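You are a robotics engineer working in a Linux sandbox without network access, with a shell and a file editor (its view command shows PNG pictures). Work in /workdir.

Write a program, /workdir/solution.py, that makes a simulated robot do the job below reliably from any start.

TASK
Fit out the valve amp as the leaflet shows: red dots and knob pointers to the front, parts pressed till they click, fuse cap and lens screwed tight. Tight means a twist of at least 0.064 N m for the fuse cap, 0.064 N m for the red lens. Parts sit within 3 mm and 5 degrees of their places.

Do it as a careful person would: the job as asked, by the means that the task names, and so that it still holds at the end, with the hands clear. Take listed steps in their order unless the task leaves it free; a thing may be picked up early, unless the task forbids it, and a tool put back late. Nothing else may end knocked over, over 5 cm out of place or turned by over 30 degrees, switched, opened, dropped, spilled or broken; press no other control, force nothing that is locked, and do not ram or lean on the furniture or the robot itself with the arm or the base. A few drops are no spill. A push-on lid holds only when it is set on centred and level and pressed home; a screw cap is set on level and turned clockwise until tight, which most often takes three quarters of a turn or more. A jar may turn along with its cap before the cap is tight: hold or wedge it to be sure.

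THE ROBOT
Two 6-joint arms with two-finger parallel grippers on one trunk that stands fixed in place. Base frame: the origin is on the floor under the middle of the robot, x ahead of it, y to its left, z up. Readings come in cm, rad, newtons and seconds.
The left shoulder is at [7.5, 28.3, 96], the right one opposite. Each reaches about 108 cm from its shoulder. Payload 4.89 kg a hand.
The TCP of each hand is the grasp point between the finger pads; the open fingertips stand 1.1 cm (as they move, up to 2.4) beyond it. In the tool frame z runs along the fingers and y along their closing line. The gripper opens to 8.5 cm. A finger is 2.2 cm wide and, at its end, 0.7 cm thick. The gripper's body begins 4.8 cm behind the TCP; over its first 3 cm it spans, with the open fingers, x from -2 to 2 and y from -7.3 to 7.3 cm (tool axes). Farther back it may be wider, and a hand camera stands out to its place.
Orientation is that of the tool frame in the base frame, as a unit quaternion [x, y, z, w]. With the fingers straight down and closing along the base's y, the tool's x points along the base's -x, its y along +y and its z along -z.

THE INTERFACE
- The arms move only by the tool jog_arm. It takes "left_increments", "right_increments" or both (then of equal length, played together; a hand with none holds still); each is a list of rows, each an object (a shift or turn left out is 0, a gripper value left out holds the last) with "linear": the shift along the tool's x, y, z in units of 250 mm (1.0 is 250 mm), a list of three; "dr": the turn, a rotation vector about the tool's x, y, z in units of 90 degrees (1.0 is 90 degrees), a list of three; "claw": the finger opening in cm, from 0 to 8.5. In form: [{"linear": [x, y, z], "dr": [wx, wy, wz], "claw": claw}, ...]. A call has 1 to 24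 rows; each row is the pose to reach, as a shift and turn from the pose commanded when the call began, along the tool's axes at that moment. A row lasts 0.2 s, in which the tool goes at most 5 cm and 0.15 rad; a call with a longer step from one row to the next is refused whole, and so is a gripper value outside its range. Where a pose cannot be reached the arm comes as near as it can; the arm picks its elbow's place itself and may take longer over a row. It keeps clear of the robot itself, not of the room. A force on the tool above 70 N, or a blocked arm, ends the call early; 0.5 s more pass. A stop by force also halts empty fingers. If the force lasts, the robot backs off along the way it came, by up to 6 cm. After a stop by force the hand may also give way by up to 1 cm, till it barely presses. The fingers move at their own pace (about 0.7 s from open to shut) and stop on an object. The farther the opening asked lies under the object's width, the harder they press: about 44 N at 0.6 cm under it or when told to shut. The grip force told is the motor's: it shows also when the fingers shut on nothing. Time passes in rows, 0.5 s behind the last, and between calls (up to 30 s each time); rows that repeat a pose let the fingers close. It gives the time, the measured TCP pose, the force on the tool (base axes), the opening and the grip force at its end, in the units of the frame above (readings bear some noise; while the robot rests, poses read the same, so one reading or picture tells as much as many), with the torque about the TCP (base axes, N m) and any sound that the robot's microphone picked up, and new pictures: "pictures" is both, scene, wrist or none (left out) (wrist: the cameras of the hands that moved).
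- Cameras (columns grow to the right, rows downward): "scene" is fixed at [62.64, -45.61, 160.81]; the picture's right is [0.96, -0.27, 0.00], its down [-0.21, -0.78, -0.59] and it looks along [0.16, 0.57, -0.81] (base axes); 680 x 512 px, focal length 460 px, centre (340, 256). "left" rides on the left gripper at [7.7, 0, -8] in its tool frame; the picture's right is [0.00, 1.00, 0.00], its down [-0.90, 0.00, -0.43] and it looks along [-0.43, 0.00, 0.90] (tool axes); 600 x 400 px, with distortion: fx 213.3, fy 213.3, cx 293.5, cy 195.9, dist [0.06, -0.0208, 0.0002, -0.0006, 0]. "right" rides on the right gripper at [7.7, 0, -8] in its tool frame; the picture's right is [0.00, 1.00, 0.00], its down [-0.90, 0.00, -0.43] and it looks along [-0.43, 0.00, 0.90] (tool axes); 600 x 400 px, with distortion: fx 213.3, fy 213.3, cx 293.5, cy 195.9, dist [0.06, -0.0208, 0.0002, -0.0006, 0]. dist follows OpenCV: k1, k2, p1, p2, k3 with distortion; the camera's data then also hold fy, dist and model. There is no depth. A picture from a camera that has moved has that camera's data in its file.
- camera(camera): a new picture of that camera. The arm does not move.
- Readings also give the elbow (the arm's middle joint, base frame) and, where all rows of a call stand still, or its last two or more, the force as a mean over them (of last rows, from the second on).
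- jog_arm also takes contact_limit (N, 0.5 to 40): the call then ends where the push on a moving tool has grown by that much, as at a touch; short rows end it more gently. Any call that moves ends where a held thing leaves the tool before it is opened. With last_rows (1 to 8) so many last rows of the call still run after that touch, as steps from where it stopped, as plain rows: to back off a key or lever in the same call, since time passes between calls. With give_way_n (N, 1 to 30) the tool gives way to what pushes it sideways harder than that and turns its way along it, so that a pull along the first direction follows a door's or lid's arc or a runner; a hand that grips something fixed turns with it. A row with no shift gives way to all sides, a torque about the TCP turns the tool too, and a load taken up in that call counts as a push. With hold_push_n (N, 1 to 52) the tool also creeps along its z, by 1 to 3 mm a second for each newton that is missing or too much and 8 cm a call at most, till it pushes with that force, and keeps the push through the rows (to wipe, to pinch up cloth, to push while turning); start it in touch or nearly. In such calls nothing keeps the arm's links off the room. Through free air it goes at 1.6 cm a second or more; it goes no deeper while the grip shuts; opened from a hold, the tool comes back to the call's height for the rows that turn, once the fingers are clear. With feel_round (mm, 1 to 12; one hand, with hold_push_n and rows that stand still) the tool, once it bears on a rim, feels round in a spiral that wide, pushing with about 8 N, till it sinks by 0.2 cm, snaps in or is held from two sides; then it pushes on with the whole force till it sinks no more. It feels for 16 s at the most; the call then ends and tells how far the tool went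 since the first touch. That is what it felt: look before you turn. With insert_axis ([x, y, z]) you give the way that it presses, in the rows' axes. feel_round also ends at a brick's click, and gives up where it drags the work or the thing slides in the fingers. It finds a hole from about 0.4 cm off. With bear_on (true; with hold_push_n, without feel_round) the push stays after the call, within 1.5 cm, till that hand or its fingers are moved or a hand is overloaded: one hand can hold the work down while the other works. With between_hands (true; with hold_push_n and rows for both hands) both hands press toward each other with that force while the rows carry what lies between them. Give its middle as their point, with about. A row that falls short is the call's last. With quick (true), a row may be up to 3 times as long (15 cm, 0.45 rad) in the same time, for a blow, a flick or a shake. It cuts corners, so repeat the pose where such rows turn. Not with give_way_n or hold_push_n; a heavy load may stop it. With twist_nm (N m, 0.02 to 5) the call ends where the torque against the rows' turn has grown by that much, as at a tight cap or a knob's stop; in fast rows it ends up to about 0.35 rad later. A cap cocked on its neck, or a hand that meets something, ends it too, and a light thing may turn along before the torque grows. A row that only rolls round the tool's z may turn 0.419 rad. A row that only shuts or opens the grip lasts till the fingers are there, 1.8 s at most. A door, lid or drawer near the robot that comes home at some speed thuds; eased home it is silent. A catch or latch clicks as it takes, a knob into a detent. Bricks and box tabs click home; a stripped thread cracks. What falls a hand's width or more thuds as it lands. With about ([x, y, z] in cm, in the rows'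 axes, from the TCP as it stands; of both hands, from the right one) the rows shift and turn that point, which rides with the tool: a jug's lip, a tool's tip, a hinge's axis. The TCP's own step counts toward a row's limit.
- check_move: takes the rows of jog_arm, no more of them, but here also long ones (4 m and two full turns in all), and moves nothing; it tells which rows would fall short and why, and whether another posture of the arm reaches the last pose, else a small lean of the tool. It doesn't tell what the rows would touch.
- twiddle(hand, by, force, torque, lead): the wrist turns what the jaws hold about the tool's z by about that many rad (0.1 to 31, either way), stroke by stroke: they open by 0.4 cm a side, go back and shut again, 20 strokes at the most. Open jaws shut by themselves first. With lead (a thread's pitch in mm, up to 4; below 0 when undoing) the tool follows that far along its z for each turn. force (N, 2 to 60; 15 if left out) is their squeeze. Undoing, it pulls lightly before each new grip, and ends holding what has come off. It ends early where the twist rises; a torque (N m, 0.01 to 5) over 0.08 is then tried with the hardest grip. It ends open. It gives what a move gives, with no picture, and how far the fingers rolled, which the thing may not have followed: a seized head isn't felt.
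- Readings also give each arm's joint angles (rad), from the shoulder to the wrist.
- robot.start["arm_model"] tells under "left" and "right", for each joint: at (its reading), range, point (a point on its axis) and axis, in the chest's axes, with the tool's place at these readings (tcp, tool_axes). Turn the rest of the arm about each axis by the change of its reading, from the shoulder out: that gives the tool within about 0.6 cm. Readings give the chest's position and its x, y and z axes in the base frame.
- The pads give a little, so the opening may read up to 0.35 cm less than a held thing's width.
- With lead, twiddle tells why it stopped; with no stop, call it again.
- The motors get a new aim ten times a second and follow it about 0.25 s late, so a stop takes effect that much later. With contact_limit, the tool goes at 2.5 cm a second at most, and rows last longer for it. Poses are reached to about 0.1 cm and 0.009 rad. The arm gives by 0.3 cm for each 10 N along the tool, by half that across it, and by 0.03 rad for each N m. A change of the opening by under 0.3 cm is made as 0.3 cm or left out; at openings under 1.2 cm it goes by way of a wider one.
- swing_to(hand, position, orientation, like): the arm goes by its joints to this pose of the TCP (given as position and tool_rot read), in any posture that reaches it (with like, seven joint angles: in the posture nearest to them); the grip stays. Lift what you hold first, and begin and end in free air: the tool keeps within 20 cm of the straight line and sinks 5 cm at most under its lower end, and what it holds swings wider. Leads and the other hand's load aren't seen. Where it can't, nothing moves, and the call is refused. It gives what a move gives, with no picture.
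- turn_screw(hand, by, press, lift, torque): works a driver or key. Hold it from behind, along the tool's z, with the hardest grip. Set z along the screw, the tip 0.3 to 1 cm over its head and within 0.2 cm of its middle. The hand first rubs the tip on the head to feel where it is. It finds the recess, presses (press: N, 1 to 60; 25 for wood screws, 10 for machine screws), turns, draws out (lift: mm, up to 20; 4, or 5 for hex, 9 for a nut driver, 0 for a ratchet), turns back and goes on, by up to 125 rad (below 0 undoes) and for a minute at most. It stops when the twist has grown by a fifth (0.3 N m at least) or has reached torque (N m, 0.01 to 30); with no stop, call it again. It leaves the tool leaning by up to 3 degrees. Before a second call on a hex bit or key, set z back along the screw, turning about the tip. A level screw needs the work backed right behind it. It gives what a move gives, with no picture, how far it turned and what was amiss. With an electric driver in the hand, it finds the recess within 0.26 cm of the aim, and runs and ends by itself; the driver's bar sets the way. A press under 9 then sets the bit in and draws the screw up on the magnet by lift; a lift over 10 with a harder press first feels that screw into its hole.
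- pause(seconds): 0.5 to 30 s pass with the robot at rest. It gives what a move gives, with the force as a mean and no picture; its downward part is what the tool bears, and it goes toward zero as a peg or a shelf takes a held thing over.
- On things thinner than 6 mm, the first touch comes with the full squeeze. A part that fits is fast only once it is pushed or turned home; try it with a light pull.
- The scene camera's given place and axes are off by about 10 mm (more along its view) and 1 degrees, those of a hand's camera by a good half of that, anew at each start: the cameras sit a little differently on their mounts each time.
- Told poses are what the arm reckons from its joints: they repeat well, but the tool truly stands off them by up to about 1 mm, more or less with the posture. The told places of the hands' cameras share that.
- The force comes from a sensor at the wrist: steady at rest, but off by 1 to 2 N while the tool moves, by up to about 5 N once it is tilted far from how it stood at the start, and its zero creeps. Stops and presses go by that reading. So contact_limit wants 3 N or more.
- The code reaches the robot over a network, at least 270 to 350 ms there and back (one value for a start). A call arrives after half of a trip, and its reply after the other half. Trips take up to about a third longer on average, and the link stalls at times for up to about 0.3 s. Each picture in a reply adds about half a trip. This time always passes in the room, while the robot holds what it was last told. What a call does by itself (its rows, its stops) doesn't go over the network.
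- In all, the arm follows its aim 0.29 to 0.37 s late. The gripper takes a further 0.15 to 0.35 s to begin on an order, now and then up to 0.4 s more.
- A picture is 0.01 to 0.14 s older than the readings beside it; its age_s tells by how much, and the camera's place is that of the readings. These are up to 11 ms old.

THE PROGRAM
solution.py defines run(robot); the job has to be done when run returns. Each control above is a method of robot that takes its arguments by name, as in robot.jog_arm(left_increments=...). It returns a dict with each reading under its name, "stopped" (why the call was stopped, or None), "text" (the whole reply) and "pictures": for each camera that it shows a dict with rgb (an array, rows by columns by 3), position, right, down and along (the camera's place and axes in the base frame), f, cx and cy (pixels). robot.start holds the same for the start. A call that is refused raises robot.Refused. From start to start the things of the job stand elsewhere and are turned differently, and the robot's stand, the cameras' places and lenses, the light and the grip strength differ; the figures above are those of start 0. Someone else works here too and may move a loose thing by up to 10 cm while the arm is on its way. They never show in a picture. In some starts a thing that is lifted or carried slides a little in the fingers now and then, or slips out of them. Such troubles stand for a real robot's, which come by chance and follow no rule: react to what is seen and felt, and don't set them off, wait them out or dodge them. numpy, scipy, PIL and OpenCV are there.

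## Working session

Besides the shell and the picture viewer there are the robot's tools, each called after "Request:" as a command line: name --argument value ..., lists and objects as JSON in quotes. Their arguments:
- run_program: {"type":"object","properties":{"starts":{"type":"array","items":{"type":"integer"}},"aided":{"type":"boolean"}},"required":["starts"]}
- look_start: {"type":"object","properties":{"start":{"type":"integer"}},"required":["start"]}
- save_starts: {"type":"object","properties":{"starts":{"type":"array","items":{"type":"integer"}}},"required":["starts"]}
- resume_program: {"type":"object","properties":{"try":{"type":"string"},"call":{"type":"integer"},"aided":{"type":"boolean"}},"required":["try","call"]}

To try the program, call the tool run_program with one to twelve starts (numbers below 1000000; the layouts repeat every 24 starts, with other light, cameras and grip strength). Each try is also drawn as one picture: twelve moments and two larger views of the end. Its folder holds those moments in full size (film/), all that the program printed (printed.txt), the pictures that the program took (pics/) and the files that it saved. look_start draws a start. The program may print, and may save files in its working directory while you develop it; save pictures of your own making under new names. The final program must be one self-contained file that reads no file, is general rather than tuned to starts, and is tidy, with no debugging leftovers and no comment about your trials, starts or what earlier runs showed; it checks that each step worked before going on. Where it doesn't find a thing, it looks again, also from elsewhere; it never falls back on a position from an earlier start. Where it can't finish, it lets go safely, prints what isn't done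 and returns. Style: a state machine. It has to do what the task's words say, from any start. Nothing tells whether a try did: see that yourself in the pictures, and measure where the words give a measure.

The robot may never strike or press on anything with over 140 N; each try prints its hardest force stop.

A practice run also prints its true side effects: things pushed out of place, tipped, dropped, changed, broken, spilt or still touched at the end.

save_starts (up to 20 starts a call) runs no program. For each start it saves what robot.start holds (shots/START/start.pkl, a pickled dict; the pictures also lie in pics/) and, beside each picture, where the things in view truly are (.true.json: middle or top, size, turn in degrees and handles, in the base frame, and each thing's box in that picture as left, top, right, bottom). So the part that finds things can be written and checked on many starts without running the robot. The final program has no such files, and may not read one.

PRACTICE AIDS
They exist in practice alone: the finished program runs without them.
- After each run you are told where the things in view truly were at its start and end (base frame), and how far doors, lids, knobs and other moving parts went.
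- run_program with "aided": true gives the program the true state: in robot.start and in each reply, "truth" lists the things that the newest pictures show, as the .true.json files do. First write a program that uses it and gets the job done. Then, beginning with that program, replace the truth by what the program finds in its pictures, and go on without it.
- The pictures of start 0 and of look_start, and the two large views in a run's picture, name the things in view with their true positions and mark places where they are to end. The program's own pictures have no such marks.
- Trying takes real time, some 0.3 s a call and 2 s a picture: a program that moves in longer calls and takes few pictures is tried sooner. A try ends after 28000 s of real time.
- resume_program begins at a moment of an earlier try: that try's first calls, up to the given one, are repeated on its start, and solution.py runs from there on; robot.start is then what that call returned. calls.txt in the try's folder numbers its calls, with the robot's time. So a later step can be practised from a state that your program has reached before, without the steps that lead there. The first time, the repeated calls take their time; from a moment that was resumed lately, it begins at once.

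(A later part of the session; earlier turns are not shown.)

View /workdir/v/a.png

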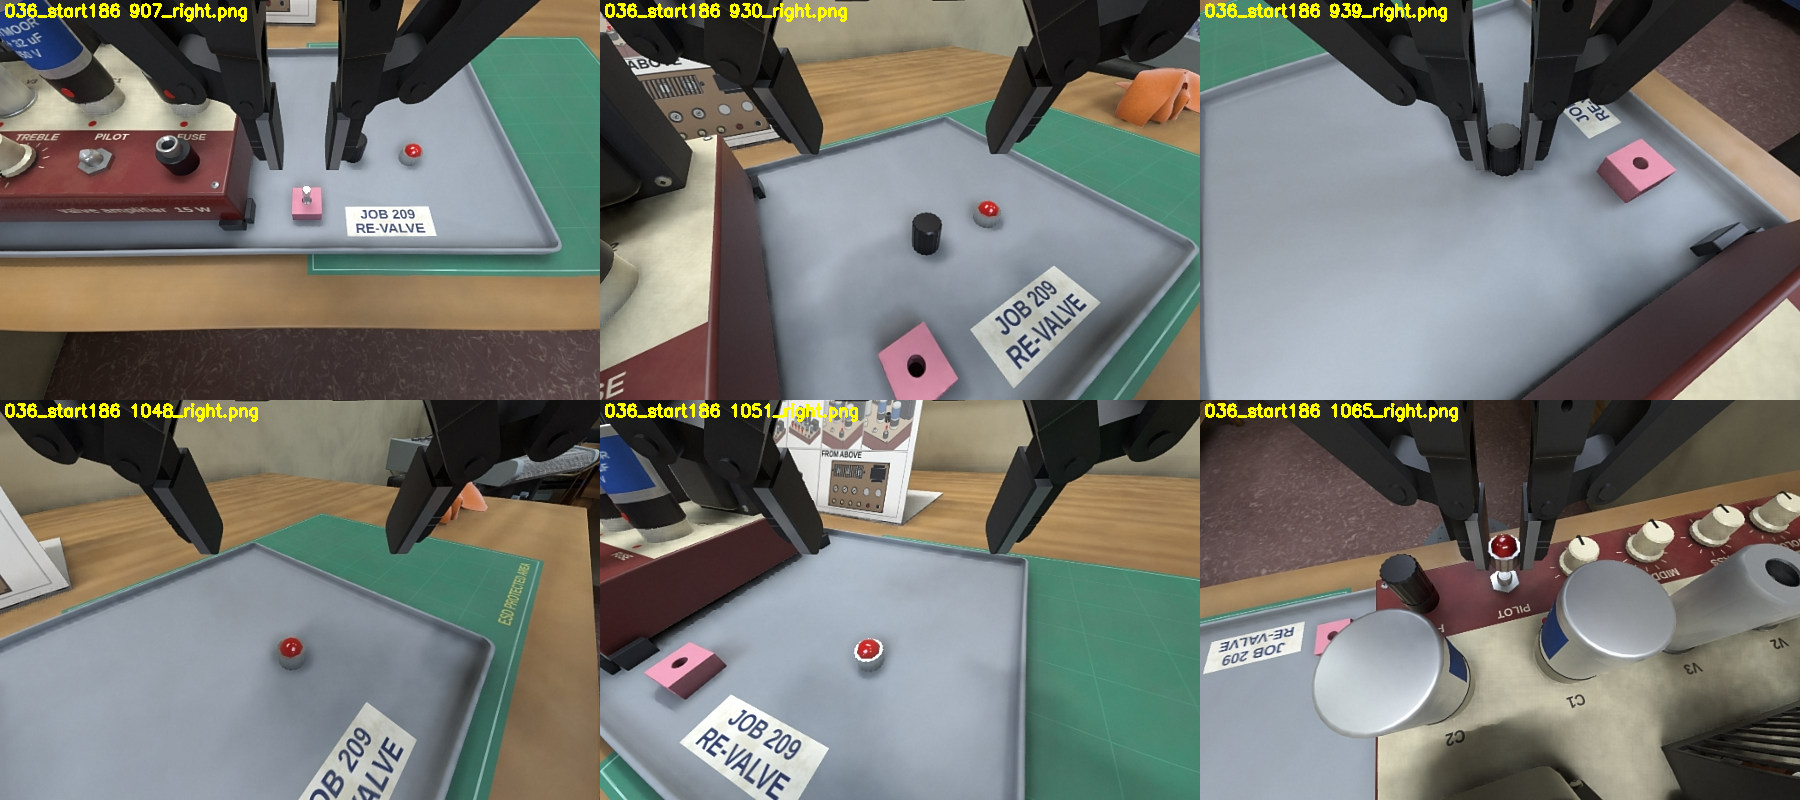

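Request:
run_program --starts '[188,189,190,191,192,193,194,203]'

```text
start 188: the program ran to its end; ended at 2328 s after 1137 calls; force stops 0; side effects: none; picture: runs/037_start188/film.png
truly, at the start (base frame, cm): black power valve middle [83.5, 43.5, 79.2], turned -65.0 degrees; black power valve middle [83.5, 37.0, 79.2], turned -120.0 degrees; brown rectifier valve middle [83.5, 30.5, 79.2], turned -75.0 degrees; can capacitor middle [61.7, 33.2, 75.6], turned 78.0 degrees; can capacitor middle [73.4, 53.7, 75.6], turned 33.0 degrees; small valve middle [68.5, 43.0, 77.5], turned -70.0 degrees; valve shield middle [94.5, -15.2, 75.4], turned 52.0 degrees; small valve middle [68.5, 37.0, 77.5], turned -115.0 degrees; valve shield middle [68.4, -16.1, 75.9], turned 172.0 degrees; small valve middle [68.5, 31.0, 77.5], turned -60.0 degrees; valve shield middle [93.6, -24.7, 75.4], turned -35.0 degrees; cream knob middle [80.7, -11.9, 75.3], turned 56.0 degrees; cream knob middle [79.3, -16.9, 75.3], turned -130.0 degrees; cream knob middle [79.3, -22.3, 75.3], turned -105.0 degrees; cream knob middle [73.8, -11.5, 75.3], turned -40.0 degrees; fuse cap middle [73.5, -16.9, 75.6], turned -90.0 degrees
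truly, at the end (base frame, cm): mains fuse middle [68.9, -4.5, 81.3], turned -91.0 degrees; black power valve middle [82.4, 20.1, 84.3], turned -89.0 degrees; black power valve middle [82.4, 14.3, 84.3], turned -90.0 degrees; brown rectifier valve middle [82.3, 8.5, 84.3], turned -91.0 degrees; can capacitor middle [74.5, -3.7, 83.3], turned -90.0 degrees; can capacitor middle [74.5, 2.7, 83.3], turned -90.0 degrees; small valve middle [74.6, 15.1, 82.6], turned -90.0 degrees; small valve middle [74.5, 9.5, 82.6], turned -90.0 degrees; valve shield middle [74.6, 15.1, 82.8], turned -150.0 degrees; small valve middle [74.6, 20.7, 82.6], turned -92.0 degrees; valve shield middle [74.6, 20.7, 82.8], turned 167.0 degrees; cream knob middle [68.9, 6.0, 80.8], turned -91.0 degrees; cream knob middle [69.0, 21.0, 80.8], turned -91.0 degrees; cream knob middle [68.9, 11.0, 80.8], turned -91.0 degrees; fuse cap middle [68.9, -4.5, 82.2], turned 30.0 degrees; red lens middle [68.9, 0.9, 80.8], turned -130.0 degrees
power valve fitted
power valve fitted
rectifier fitted
cage fitted
capacitor fitted
capacitor fitted
small valve fitted
small valve fitted
small valve fitted
shield fitted
shield fitted
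shield fitted
knob fitted
knob fitted
knob fitted
knob fitted
fuse fitted
fuse cap fitted
pick: missed the lens
the lens is no longer where it was
lens fitted

start 189: the program ran to its end; ended at 2036 s after 981 calls; force stops 0; side effects: none; picture: runs/037_start189/film.png
truly, at the start (base frame, cm): mains fuse middle [73.0, -2.5, 76.1], turned -90.0 degrees; black power valve middle [88.5, 53.5, 79.2], turned -65.0 degrees; black power valve middle [88.5, 47.0, 79.2], turned -120.0 degrees; brown rectifier valve middle [88.5, 40.5, 79.2], turned -75.0 degrees; can capacitor middle [81.0, 57.0, 78.1], turned 141.0 degrees; can capacitor middle [80.9, 63.5, 75.6], turned -36.0 degrees; small valve middle [73.5, 53.0, 77.5], turned -70.0 degrees; valve shield middle [98.2, -15.1, 75.4], turned 54.0 degrees; small valve middle [73.5, 47.0, 77.5], turned -115.0 degrees; valve shield middle [95.9, -2.5, 75.4], turned -90.0 degrees; small valve middle [73.5, 41.0, 77.5], turned -60.0 degrees; valve shield middle [90.3, -12.3, 77.4], turned -90.0 degrees; cream knob middle [84.3, -1.5, 75.3], turned -60.0 degrees; cream knob middle [84.3, -6.9, 75.3], turned -130.0 degrees; cream knob middle [84.3, -12.3, 75.3], turned -105.0 degrees; cream knob middle [78.8, -1.5, 75.3], turned -40.0 degrees
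truly, at the end (base frame, cm): mains fuse middle [73.9, 5.4, 81.3], turned -120.0 degrees; black power valve middle [87.3, 24.3, 84.3], turned -90.0 degrees; black power valve middle [87.3, 30.1, 84.3], turned -91.0 degrees; brown rectifier valve middle [87.3, 18.5, 84.3], turned -89.0 degrees; can capacitor middle [79.5, 12.7, 83.3], turned -89.0 degrees; can capacitor middle [79.5, 6.3, 83.3], turned -90.0 degrees; valve shield middle [79.5, 25.1, 82.8], turned 43.0 degrees; valve shield middle [79.5, 19.5, 82.8], turned -165.0 degrees; valve shield middle [79.5, 30.7, 82.8], turned -60.0 degrees; cream knob middle [73.9, 16.0, 80.8], turned -90.0 degrees; cream knob middle [73.9, 21.0, 80.8], turned -89.0 degrees; cream knob middle [73.9, 31.0, 80.8], turned -90.0 degrees; cream knob middle [73.9, 26.0, 80.8], turned -89.0 degrees; fuse cap middle [73.9, 5.5, 82.2], turned 13.0 degrees; red lens middle [73.9, 10.9, 80.8], turned 68.0 degrees; valve guard middle [87.3, 24.3, 84.7], turned -90.0 degrees
power valve fitted
power valve fitted
rectifier fitted
cage fitted
the capacitor has slid in the fingers
capacitor fitted
capacitor fitted
small valve fitted
small valve fitted
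small valve fitted
shield fitted
pick: the shield does not show at its place
shield fitted
shield fitted
knob fitted
knob fitted
knob fitted
knob fitted
fuse fitted
fuse cap fitted
lens fitted

start 190: the program ran to its end; ended at 2195 s after 1034 calls; force stops 0; side effects: none; picture: runs/037_start190/film.png
truly, at the start (base frame, cm): mains fuse middle [68.0, -12.5, 76.1], turned -90.0 degrees; black power valve middle [83.5, 43.5, 79.2], turned -65.0 degrees; black power valve middle [83.5, 37.0, 79.2], turned -120.0 degrees; brown rectifier valve middle [83.5, 30.5, 79.2], turned -75.0 degrees; can capacitor middle [69.7, 39.6, 77.0], turned 85.0 degrees; can capacitor middle [70.5, 52.7, 75.6], turned 176.0 degrees; small valve middle [68.5, 43.0, 77.5], turned -70.0 degrees; valve shield middle [68.0, -17.8, 75.9], turned -20.0 degrees; small valve middle [68.5, 37.0, 77.5], turned -115.0 degrees; valve shield middle [92.7, -17.3, 75.4], turned 172.0 degrees; small valve middle [68.5, 31.0, 77.5], turned -60.0 degrees; valve shield middle [84.6, -17.5, 75.9], turned -134.0 degrees; cream knob middle [81.0, -12.5, 75.3], turned -67.0 degrees; cream knob middle [79.3, -16.9, 75.3], turned -130.0 degrees; cream knob middle [79.3, -22.3, 75.3], turned -105.0 degrees; cream knob middle [73.8, -11.5, 75.3], turned -40.0 degrees
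truly, at the end (base frame, cm): black power valve middle [82.4, 20.1, 84.3], turned -90.0 degrees; black power valve middle [82.4, 14.3, 84.3], turned -90.0 degrees; brown rectifier valve middle [82.4, 8.5, 84.3], turned -89.0 degrees; can capacitor middle [74.5, 2.7, 83.3], turned -87.0 degrees; can capacitor middle [74.5, -3.7, 83.3], turned -88.0 degrees; small valve middle [74.6, 15.1, 82.6], turned -89.0 degrees; valve shield middle [74.6, 20.7, 82.8], turned -96.0 degrees; small valve middle [74.6, 9.5, 82.6], turned -88.0 degrees; valve shield middle [74.6, 9.5, 82.8], turned 180.0 degrees; small valve middle [74.6, 20.7, 82.6], turned -89.0 degrees; valve shield middle [74.6, 15.1, 82.9], turned 124.0 degrees; cream knob middle [69.0, 6.0, 80.8], turned -89.0 degrees; cream knob middle [69.0, 16.0, 80.8], turned -89.0 degrees; cream knob middle [69.0, 21.0, 80.8], turned -91.0 degrees; cream knob middle [69.0, 11.0, 80.8], turned -91.0 degrees; fuse cap middle [68.9, -4.5, 82.2], turned -84.0 degrees
power valve fitted
power valve fitted
rectifier fitted
cage fitted
capacitor fitted
capacitor fitted
small valve fitted
small valve fitted
small valve fitted
shield fitted
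shield fitted
shield fitted
knob fitted
knob fitted
knob fitted
knob fitted
fuse fitted
fuse cap fitted
lens fitted

start 191: the program ran to its end; ended at 1237 s after 662 calls; force stops 0; side effects: va can on the floor; picture: runs/037_start191/film.png
truly, at the start (base frame, cm): black power valve middle [88.5, 48.5, 79.2], turned -65.0 degrees; black power valve middle [88.5, 42.0, 79.2], turned -120.0 degrees; brown rectifier valve middle [88.5, 35.5, 79.2], turned -75.0 degrees; can capacitor middle [92.8, 54.9, 75.6], turned 2.0 degrees; can capacitor middle [67.3, 40.5, 75.6], turned -92.0 degrees; small valve middle [73.5, 48.0, 77.5], turned -70.0 degrees; valve shield middle [89.4, -10.4, 75.9], turned 126.0 degrees; small valve middle [73.5, 42.0, 77.5], turned -115.0 degrees; valve shield middle [95.8, -6.9, 75.4], turned 83.0 degrees; small valve middle [73.5, 36.0, 77.5], turned -60.0 degrees; valve shield middle [98.1, -20.1, 75.4], turned -1.0 degrees; cream knob middle [84.3, -6.5, 75.3], turned -60.0 degrees; cream knob middle [84.3, -11.9, 75.3], turned -130.0 degrees; cream knob middle [84.3, -17.3, 75.3], turned -105.0 degrees; cream knob middle [78.8, -6.5, 75.3], turned -40.0 degrees; fuse cap middle [78.5, -11.9, 75.6], turned -90.0 degrees
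truly, at the end (base frame, cm): 
power valve fitted
power valve fitted
rectifier fitted
cage fitted
carry: the left arm did not get through: stopped in row 3 (left hand): the held thing left the tool; the commanded pose is now the measured one
the capacitor is no longer where it was
capacitor fitted
can't find a capacitor
not done: capacitor, small valve, small valve, small valve, shield, shield, shield, knob, knob, knob, knob, fuse, fuse cap, lens

start 192: the program ran to its end; ended at 2230 s after 1088 calls; force stops 0; side effects: none; picture: runs/037_start192/film.png
truly, at the start (base frame, cm): mains fuse middle [73.0, -12.5, 76.1], turned -90.0 degrees; black power valve middle [88.5, 43.5, 79.2], turned -65.0 degrees; black power valve middle [88.5, 37.0, 79.2], turned -120.0 degrees; brown rectifier valve middle [88.5, 30.5, 79.2], turned -75.0 degrees; can capacitor middle [80.3, 53.3, 75.6], turned 177.0 degrees; can capacitor middle [74.7, 53.2, 75.6], turned 179.0 degrees; small valve middle [73.5, 43.0, 77.5], turned -70.0 degrees; valve shield middle [70.9, -16.1, 77.4], turned 87.0 degrees; small valve middle [73.5, 37.0, 77.5], turned -115.0 degrees; valve shield middle [98.8, -16.1, 75.4], turned 30.0 degrees; small valve middle [73.5, 31.0, 77.5], turned -60.0 degrees; valve shield middle [87.9, -10.7, 75.9], turned 165.0 degrees; cream knob middle [84.3, -11.5, 75.3], turned -60.0 degrees; cream knob middle [84.3, -16.9, 75.3], turned -130.0 degrees; cream knob middle [84.3, -22.3, 75.3], turned -105.0 degrees; cream knob middle [78.8, -11.5, 75.3], turned -40.0 degrees
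truly, at the end (base frame, cm): black power valve middle [87.3, 20.1, 84.3], turned -90.0 degrees; black power valve middle [87.3, 14.3, 84.3], turned -89.0 degrees; brown rectifier valve middle [87.3, 8.5, 84.3], turned -90.0 degrees; can capacitor middle [79.5, 2.7, 83.3], turned -90.0 degrees; can capacitor middle [79.5, -3.7, 83.3], turned -90.0 degrees; small valve middle [79.5, 9.5, 82.6], turned -89.0 degrees; valve shield middle [79.5, 20.7, 82.8], turned 28.0 degrees; small valve middle [79.5, 20.7, 82.6], turned -90.0 degrees; valve shield middle [79.5, 15.1, 82.8], turned -151.0 degrees; small valve middle [79.5, 15.1, 82.6], turned -90.0 degrees; valve shield middle [79.5, 9.5, 82.8], turned 15.0 degrees; cream knob middle [73.9, 6.0, 80.8], turned -90.0 degrees; cream knob middle [73.9, 16.0, 80.8], turned -92.0 degrees; cream knob middle [73.9, 21.0, 80.8], turned -91.0 degrees; cream knob middle [73.9, 11.0, 80.8], turned -92.0 degrees; fuse cap middle [73.9, -4.5, 82.2], turned 51.0 degrees
power valve fitted
power valve fitted
the rectifier is about to slip out
rectifier fitted
the cage has slid in the fingers
cage fitted
capacitor fitted
capacitor fitted
small valve fitted
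small valve fitted
small valve fitted
shield fitted
shield fitted
shield fitted
knob fitted
knob fitted
knob fitted
knob fitted
fuse fitted
fuse cap fitted
lens fitted

start 193: the program ran to its end; ended at 1536 s after 690 calls; force stops 0; side effects: none; picture: runs/037_start193/film.png
truly, at the start (base frame, cm): mains fuse middle [73.0, -7.5, 76.1], turned -90.0 degrees; black power valve middle [88.5, 48.5, 79.2], turned -65.0 degrees; black power valve middle [88.5, 42.0, 79.2], turned -120.0 degrees; brown rectifier valve middle [88.5, 35.5, 79.2], turned -75.0 degrees; can capacitor middle [77.3, 58.9, 75.6], turned 161.0 degrees; can capacitor middle [75.0, 43.5, 77.0], turned -104.0 degrees; small valve middle [73.5, 48.0, 77.5], turned -70.0 degrees; valve shield middle [90.0, -8.4, 75.9], turned -56.0 degrees; small valve middle [69.7, 41.0, 76.4], turned -73.0 degrees; valve shield middle [97.7, -16.8, 75.4], turned 61.0 degrees; small valve middle [73.5, 36.0, 77.5], turned -60.0 degrees; valve shield middle [95.9, -7.8, 75.4], turned 95.0 degrees; cream knob middle [84.3, -6.5, 75.3], turned -60.0 degrees; cream knob middle [84.3, -11.9, 75.3], turned -130.0 degrees; cream knob middle [84.3, -17.3, 75.3], turned -105.0 degrees; cream knob middle [78.8, -6.5, 75.3], turned -40.0 degrees
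truly, at the end (base frame, cm): mains fuse middle [73.1, -7.5, 76.1], turned -90.0 degrees; black power valve middle [87.4, 19.3, 84.3], turned -90.0 degrees; black power valve middle [87.4, 25.1, 84.3], turned -90.0 degrees; brown rectifier valve middle [87.4, 13.5, 84.3], turned -91.0 degrees; can capacitor middle [79.6, 1.3, 83.3], turned -89.0 degrees; can capacitor middle [79.6, 7.7, 83.3], turned -90.0 degrees; small valve middle [79.6, 20.1, 82.6], turned -89.0 degrees; valve shield middle [90.1, -8.4, 75.9], turned -56.0 degrees; small valve middle [73.5, 48.1, 77.7], turned 89.0 degrees; valve shield middle [97.7, -16.8, 75.4], turned 61.0 degrees; small valve middle [79.6, 25.7, 82.6], turned -90.0 degrees; valve shield middle [95.9, -7.8, 75.4], turned 95.0 degrees; cream knob middle [84.4, -6.5, 75.3], turned -60.0 degrees; cream knob middle [84.4, -11.9, 75.3], turned -130.0 degrees; cream knob middle [84.3, -17.3, 75.3], turned -105.0 degrees; cream knob middle [78.9, -6.5, 75.3], turned -40.0 degrees
power valve fitted
power valve fitted
rectifier fitted
cage fitted
capacitor fitted
capacitor fitted
small valve fitted
small valve fitted
enter: the small valve catches on something
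enter: the small valve catches on something
enter: the small valve catches on something
enter: the small valve catches on something
enter: the small valve catches on something
enter: the small valve catches on something
enter: the small valve catches on something
enter: the small valve catches on something
enter: the small valve catches on something
enter: the small valve catches on something
enter: the small valve catches on something
the small valve has slid in the fingers
recover: no place to put down the small valve
recover: no place to put down the small valve
recover: no place to put down the small valve
not done: small valve, shield, shield, shield, knob, knob, knob, knob, fuse, fuse cap, lens

start 194: the program ran to its end; ended at 2269 s after 1085 calls; force stops 0; side effects: none; picture: runs/037_start194/film.png
truly, at the start (base frame, cm): mains fuse middle [68.0, -12.5, 76.1], turned -90.0 degrees; black power valve middle [83.5, 43.5, 79.2], turned -65.0 degrees; black power valve middle [83.5, 37.0, 79.2], turned -120.0 degrees; brown rectifier valve middle [83.5, 30.5, 79.2], turned -75.0 degrees; can capacitor middle [87.9, 53.5, 75.6], turned -60.0 degrees; can capacitor middle [79.2, 52.1, 75.6], turned 155.0 degrees; small valve middle [68.5, 43.0, 77.5], turned -70.0 degrees; valve shield middle [84.2, -19.2, 75.9], turned 82.0 degrees; small valve middle [68.5, 37.0, 77.5], turned -115.0 degrees; valve shield middle [91.5, -14.0, 75.4], turned -76.0 degrees; small valve middle [68.5, 31.0, 77.5], turned -60.0 degrees; valve shield middle [94.0, -25.6, 75.4], turned 60.0 degrees; cream knob middle [79.3, -11.5, 75.3], turned -60.0 degrees; cream knob middle [79.3, -16.9, 75.3], turned -130.0 degrees; cream knob middle [79.3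, -22.3, 75.3], turned -105.0 degrees; cream knob middle [73.8, -11.5, 75.3], turned -40.0 degrees
truly, at the end (base frame, cm): mains fuse middle [69.0, -4.5, 81.3], turned -89.0 degrees; black power valve middle [82.4, 20.1, 84.3], turned -91.0 degrees; black power valve middle [82.4, 14.3, 84.3], turned -90.0 degrees; brown rectifier valve middle [82.4, 8.5, 84.3], turned -90.0 degrees; can capacitor middle [74.6, -3.7, 83.3], turned -91.0 degrees; can capacitor middle [74.6, 2.7, 83.3], turned -91.0 degrees; small valve middle [74.6, 15.1, 82.6], turned -92.0 degrees; valve shield middle [74.6, 20.7, 82.8], turned -136.0 degrees; small valve middle [74.6, 9.5, 82.6], turned -91.0 degrees; valve shield middle [74.6, 9.5, 82.8], turned -166.0 degrees; small valve middle [74.6, 20.7, 82.6], turned -91.0 degrees; valve shield middle [74.6, 15.1, 82.8], turned -105.0 degrees; cream knob middle [69.0, 6.0, 80.8], turned -89.0 degrees; cream knob middle [69.0, 16.0, 80.8], turned -90.0 degrees; cream knob middle [69.0, 21.0, 80.8], turned -91.0 degrees; cream knob middle [69.0, 11.0, 80.8], turned -90.0 degrees
power valve fitted
power valve fitted
rectifier fitted
the cage has slid in the fingers
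cage fitted
capacitor fitted
capacitor fitted
small valve fitted
small valve fitted
small valve fitted
shield fitted
pick: the shield does not show at its place
the shield is no longer where it was
shield fitted
shield fitted
knob fitted
knob fitted
knob fitted
knob fitted
fuse fitted
fuse cap fitted
lens fitted

start 203: the program ran to its end; ended at 2090 s after 1005 calls; force stops 0; side effects: none; picture: runs/037_start203/film.png
truly, at the start (base frame, cm): mains fuse middle [68.0, -2.5, 76.1], turned -90.0 degrees; black power valve middle [83.5, 53.5, 79.2], turned -65.0 degrees; black power valve middle [83.5, 47.0, 79.2], turned -120.0 degrees; brown rectifier valve middle [83.5, 40.5, 79.2], turned -75.0 degrees; can capacitor middle [77.9, 66.8, 75.6], turned 124.0 degrees; can capacitor middle [73.6, 60.8, 75.7], turned -162.0 degrees; small valve middle [68.5, 53.0, 77.5], turned -70.0 degrees; valve shield middle [86.5, -10.3, 75.9], turned -19.0 degrees; small valve middle [68.5, 47.0, 77.5], turned -115.0 degrees; valve shield middle [91.0, -2.8, 75.4], turned -90.0 degrees; small valve middle [68.5, 41.0, 77.5], turned -60.0 degrees; valve shield middle [92.7, -16.8, 75.4], turned 24.0 degrees; cream knob middle [79.3, -1.5, 75.3], turned -60.0 degrees; cream knob middle [79.3, -6.9, 75.3], turned -130.0 degrees; cream knob middle [79.3, -12.3, 75.3], turned -105.0 degrees; cream knob middle [73.8, -1.5, 75.3], turned -40.0 degrees
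truly, at the end (base frame, cm): mains fuse middle [68.9, 5.4, 81.3], turned -60.0 degrees; black power valve middle [82.4, 24.2, 84.3], turned -90.0 degrees; black power valve middle [82.4, 30.0, 84.3], turned -90.0 degrees; brown rectifier valve middle [82.4, 18.4, 84.3], turned -90.0 degrees; can capacitor middle [74.6, 6.2, 83.3], turned -91.0 degrees; can capacitor middle [74.6, 12.6, 83.3], turned -91.0 degrees; valve shield middle [74.6, 30.6, 82.8], turned -133.0 degrees; valve shield middle [74.6, 19.4, 82.8], turned -165.0 degrees; valve shield middle [74.6, 25.0, 82.8], turned -129.0 degrees; cream knob middle [69.0, 16.0, 80.8], turned -91.0 degrees; cream knob middle [69.0, 26.0, 80.8], turned -93.0 degrees; cream knob middle [69.0, 31.0, 80.8], turned -90.0 degrees; cream knob middle [69.0, 21.0, 80.8], turned -90.0 degrees; fuse cap middle [69.0, 5.5, 82.2], turned 60.0 degrees; red lens middle [69.0, 10.9, 80.8], turned 46.0 degrees; valve guard middle [82.4, 24.2, 84.7], turned -90.0 degrees
power valve fitted
power valve fitted
rectifier fitted
cage fitted
capacitor fitted
capacitor fitted
small valve fitted
small valve fitted
small valve fitted
shield fitted
shield fitted
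shield fitted
knob fitted
knob fitted
knob fitted
knob fitted
fuse fitted
fuse cap fitted
lens fitted
```

```bash
cd /workdir; ls runs/037_start193/pics/*.png | sed 's/.*\///; s/_\(.\).*/\1/' | sort -n | tr '\n' ' '; echo; ls runs/037_start191/pics/*.png | sed 's/.*\///; s/_\(.\).*/\1/' | sort -n | tr '\n' ' '; echo; cat runs/037_start191/pics/$(ls runs/037_start191/pics | grep json | head -1); grep -v "jog_arm$\|camera$" runs/037_start191/calls.txt | head
```

```text
000l 000r 000s 005l 009l 013l 019r 023r 027r 031r 035r 038r 042r 046r 051l 055l 058l 062l 066l 071r 075r 080l 083l 087l 090l 094l 097l 101l 104l 108l 111l 115l 118l 121l 125l 128l 134l 138l 145l 157l 160l 163l 169l 173l 180l 191l 194l 198l 202l 207l 213l 224l 227l 232l 237l 243l 274l 278l 281l 284l 290l 294l 302l 306l 309l 314l 318l 329l 341l 344l 347l 350l 356l 360l 369l 373l 376l 379l 383l 387l 393l 398l 414l 423l 426l 429l 435l 439l 445l 455l 458l 462l 467l 471l 477l 488l 491l 494l 497l 500l 503l 506l 512l 516l 523l 526l 529l 532l 537l 542l 546l 561l 565l 579l 582l 595l 598l 615l 618l 630l 633l 645l 648l 664l 669l 681l 687l 700l 705l 721l 726l 739l 742l 745l 
000l 000r 000s 005l 010l 014l 020r 024r 028r 032r 036r 039r 043r 047r 052l 056l 059l 063l 067l 072r 076r 080r 083r 088l 092l 095l 099l 102l 107l 111l 114l 119l 125l 129l 136l 147l 151l 154l 160l 164l 171l 182l 185l 188l 194l 198l 205l 216l 219l 224l 227l 233l 250l 253l 257l 260l 265l 273l 276l 279l 282l 286l 289l 292l 295l 298l 301l 305l 308l 311l 314l 317l 320l 325r 328r 331r 334r 337r 341r 344r 347r 350r 353r 357l 360l 364l 367l 370l 373l 376l 379l 383l 386l 389l 392l 397l 402l 411l 414l 417l 421l 426l 430l 439l 443l 446l 449l 453l 462l 474l 477l 480l 483l 486l 489l 492l 496l 500r 503r 506r 509r 512r 515r 518r 521r 525r 528r 532l 535l 538l 541l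 544l 547l 550l 553l 557l 560l 563l 566l 569l 572l 575l 578l 582r 585r 588r 592r 595r 598r 601r 604r 607r 610r 614l 617l 620l 623l 627l 630l 633l 636l 639l 642l 645l 648l 651l 654l 657l 661l 665r 668r 671r 674r 677r 680r 683r 686r 689r 692r 697l 700l 703l 706l 709l 712l 715l 718l 
{"position": [48.53, 32.56, 119.7], "right": [-0.001, 1.0, -0.0005], "down": [0.9023, 0.0011, 0.4309], "along": [0.4309, -0.0001, -0.9023], "f": 213.3, "cx": 293.5, "cy": 195.9, "fy": 213.3, "dist": [0.06, -0.0208, 0.0002, -0.0006, 0], "model": "radial", "age_s": 0.056}
```

```bash
cd /workdir && cat > dev/pics.py <<'EOF'
import sys,glob,cv2,numpy as np
d,scale,cols=sys.argv[1],float(sys.argv[2]),int(sys.argv[3]); ims=[]
for n in sys.argv[4:]:
    p=glob.glob(f'runs/{d}/pics/{int(n):03d}_*.png')[0]
    im=cv2.resize(cv2.imread(p)[::-1,::-1],None,fx=scale,fy=scale,interpolation=cv2.INTER_AREA); cv2.putText(im,n,(4,16),0,.55,(0,255,255),2); ims.append(im)
while len(ims)%cols: ims.append(np.zeros_like(ims[0]))
cv2.imwrite('v/a.png',np.vstack([np.hstack(ims[i:i+cols]) for i in range(0,len(ims),cols)]))
EOF
python dev/pics.py 037_start193 0.75 4 488 491 494 497 500 503 506 512 516 523 526 529 532 537 542 546 561 565 579 582
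```

```text
(no output)
```

View /workdir/v/a.png

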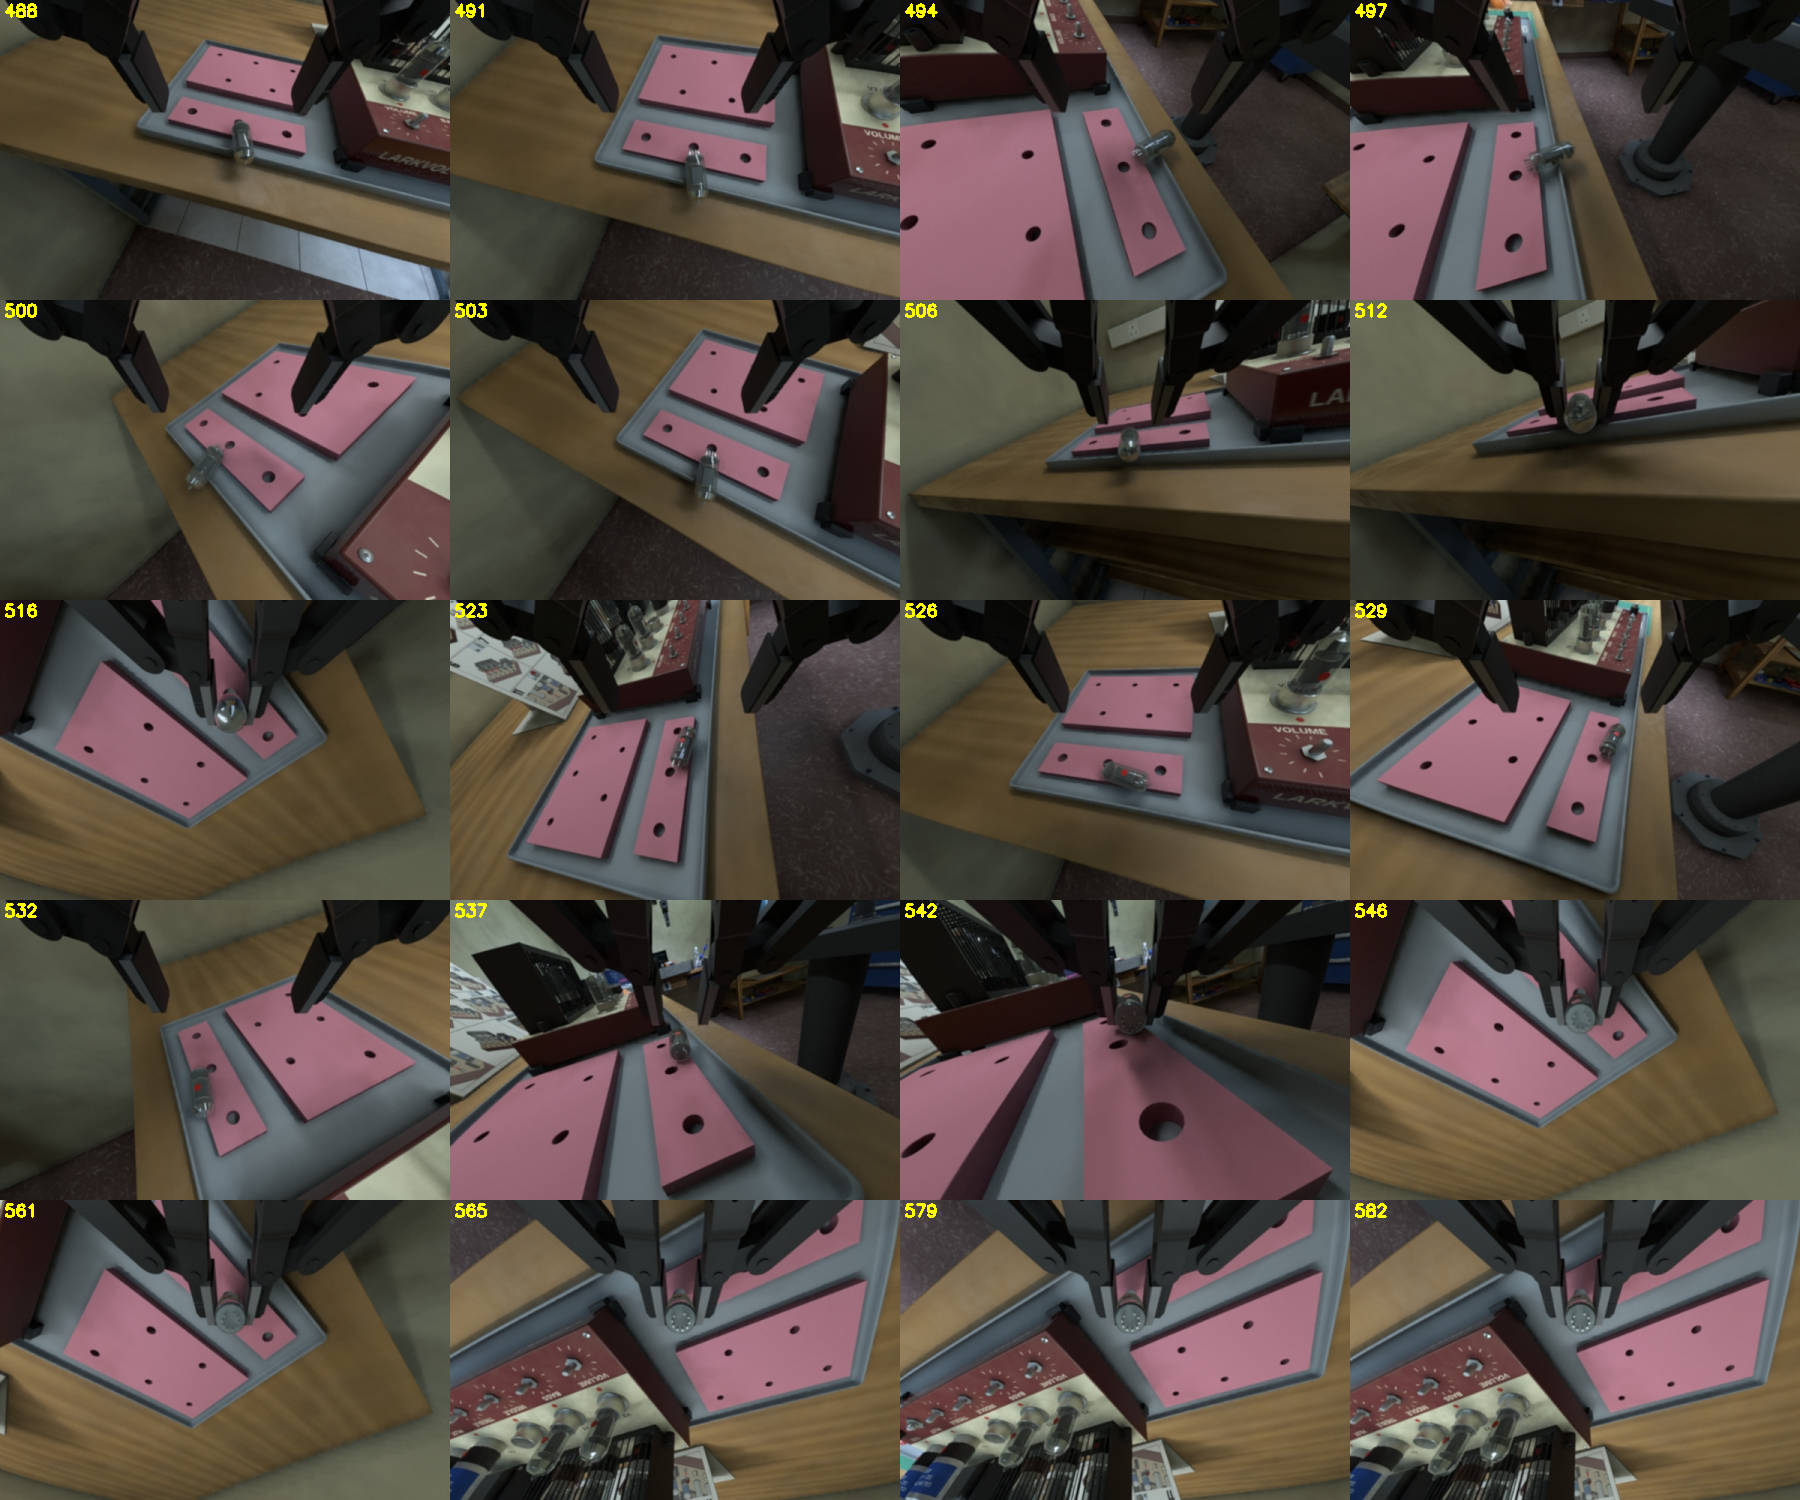

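```bash
cd /workdir && python dev/pics.py 037_start191 0.75 4 250 253 257 260 265 273 276 279 282 286 289 292; sed -n 262,274p runs/037_start191/calls.txt | tr '\n' ';'; sed -n 169,190p src/d_bench.py
```

```text
262 535.9 s jog_arm;263 536.2 s camera;264 538.9 s jog_arm;265 540.1 s jog_arm;266 540.4 s camera;267 542.8 s jog_arm;268 544.0 s jog_arm;269 544.4 s camera;270 548.3 s jog_arm;271 549.5 s jog_arm;272 549.9 s camera;273 553.1 s jog_arm;274 554.3 s jog_arm;    def stands(self, kind, stance, but=None):
        """Free places where a part can be set down, the roomiest first. It is never laid where it could roll off."""
        others = [part.solid for part in self.loose if part is not but]
        if stance == UPRIGHT and kind.holes:
            holes = self.parts_at(kind, hole_spots(kind.holes))
            return [part for part in holes if clearance(part.balls, others) > 0.4]
        headings = (0, 90) if stance == LYING or kind is CAGE else (180,)
        spots = vectors(*grid(np.arange(-11, 11.1, 0.5), np.arange(-38, 39), headings), stance, 0, 0)
        balls = place_balls(resting(kind, spots), kind.balls)
        ground = np.min([level_at(balls[..., :3] + 0.6 * out).min(1) for out in outward([0, 90, 180, 270])], 0)
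        ground = np.minimum(ground, FOAM if stance == LYING else 0)
        flat = level_at(balls, 0.5 if kind is CAGE else 0.9).max(1) < ground + 0.05
        spots, balls = spots[flat], balls[flat]
        balls[..., :3] = place(self.amp, balls[..., :3])
        room = np.minimum(clearance(balls, others, 4), clearance(balls + [0, 0, 4, 0], self.solids(but), 4))
        chosen = []
        for i in np.argsort(0.02 * spots[:, 0] - room):
            alike = spots[chosen][spots[chosen, 2] == spots[i, 2]]
            if room[i] > 1.2 and not (length(alike[:, :2] - spots[i, :2]) < 7).any():
                chosen.append(i)
        spots = spots[chosen[:12]]
        return self.parts_at(kind, np.r_[spots, spots + [0, 0, 180, 0, 0, 0]] if stance == LYING else spots)
```

View /workdir/v/a.png

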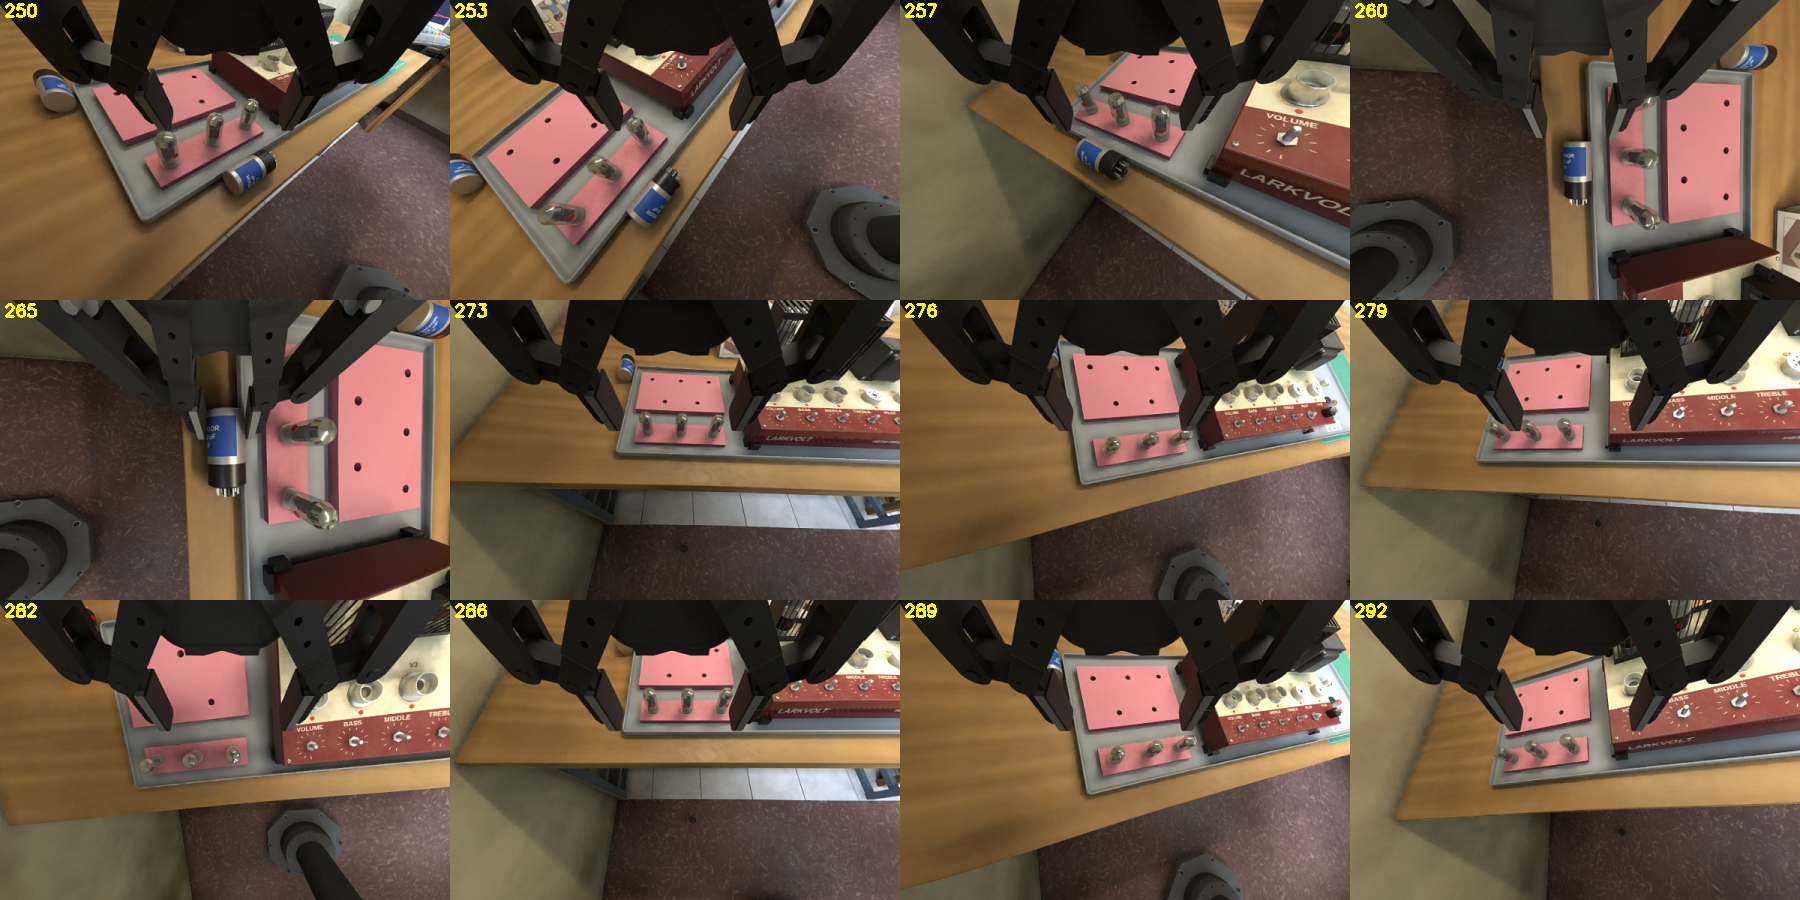

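```bash
cd /workdir; grep -h "left the tool\|slipped\|about to slip" runs/029_*/log.txt runs/03[0-25]_*/log.txt | grep "##" | grep -v "lens" | cut -c1-130
```

```text
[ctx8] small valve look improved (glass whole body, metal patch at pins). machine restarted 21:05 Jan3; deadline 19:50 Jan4
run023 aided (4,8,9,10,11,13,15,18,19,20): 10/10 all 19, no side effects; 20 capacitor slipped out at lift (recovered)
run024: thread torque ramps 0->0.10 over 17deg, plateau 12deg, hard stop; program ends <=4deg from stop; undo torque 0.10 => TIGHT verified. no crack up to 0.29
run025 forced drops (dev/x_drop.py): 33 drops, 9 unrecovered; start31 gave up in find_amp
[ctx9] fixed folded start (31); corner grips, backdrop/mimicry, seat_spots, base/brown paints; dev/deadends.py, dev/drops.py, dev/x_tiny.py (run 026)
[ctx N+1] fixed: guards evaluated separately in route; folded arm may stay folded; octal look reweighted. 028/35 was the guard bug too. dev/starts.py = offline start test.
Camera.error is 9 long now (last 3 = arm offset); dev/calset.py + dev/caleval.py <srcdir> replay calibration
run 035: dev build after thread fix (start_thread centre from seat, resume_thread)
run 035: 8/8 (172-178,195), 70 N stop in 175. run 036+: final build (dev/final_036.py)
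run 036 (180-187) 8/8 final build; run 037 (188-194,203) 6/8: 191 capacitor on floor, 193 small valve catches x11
 747 ## carry: the left arm did not get through: stopped in row 14 (left hand): the held thing left the tool; the commanded pose i
2059 ## carry: the left arm did not get through: stopped in row 4 (left hand): the held thing left the tool; the commanded pose is
2124 ## carry: the right arm did not get through: stopped in row 4 (right hand): the held thing left the tool; the commanded pose 
2186 ## carry: the right arm did not get through: stopped in row 4 (right hand): the held thing left the tool; the commanded pose 
2318 ## carry: the left arm did not get through: stopped in row 2 (left hand): the held thing left the tool; the commanded pose is
2455 ## carry: the right arm did not get through: stopped in row 1 (right hand): the held thing left the tool; the commanded pose 
2524 ## carry: the left arm did not get through: stopped in row 1 (left hand): the held thing left the tool; the commanded pose is
2995 ## carry: the right arm did not get through: stopped in row 1 (right hand): the held thing left the tool; the commanded pose 
```

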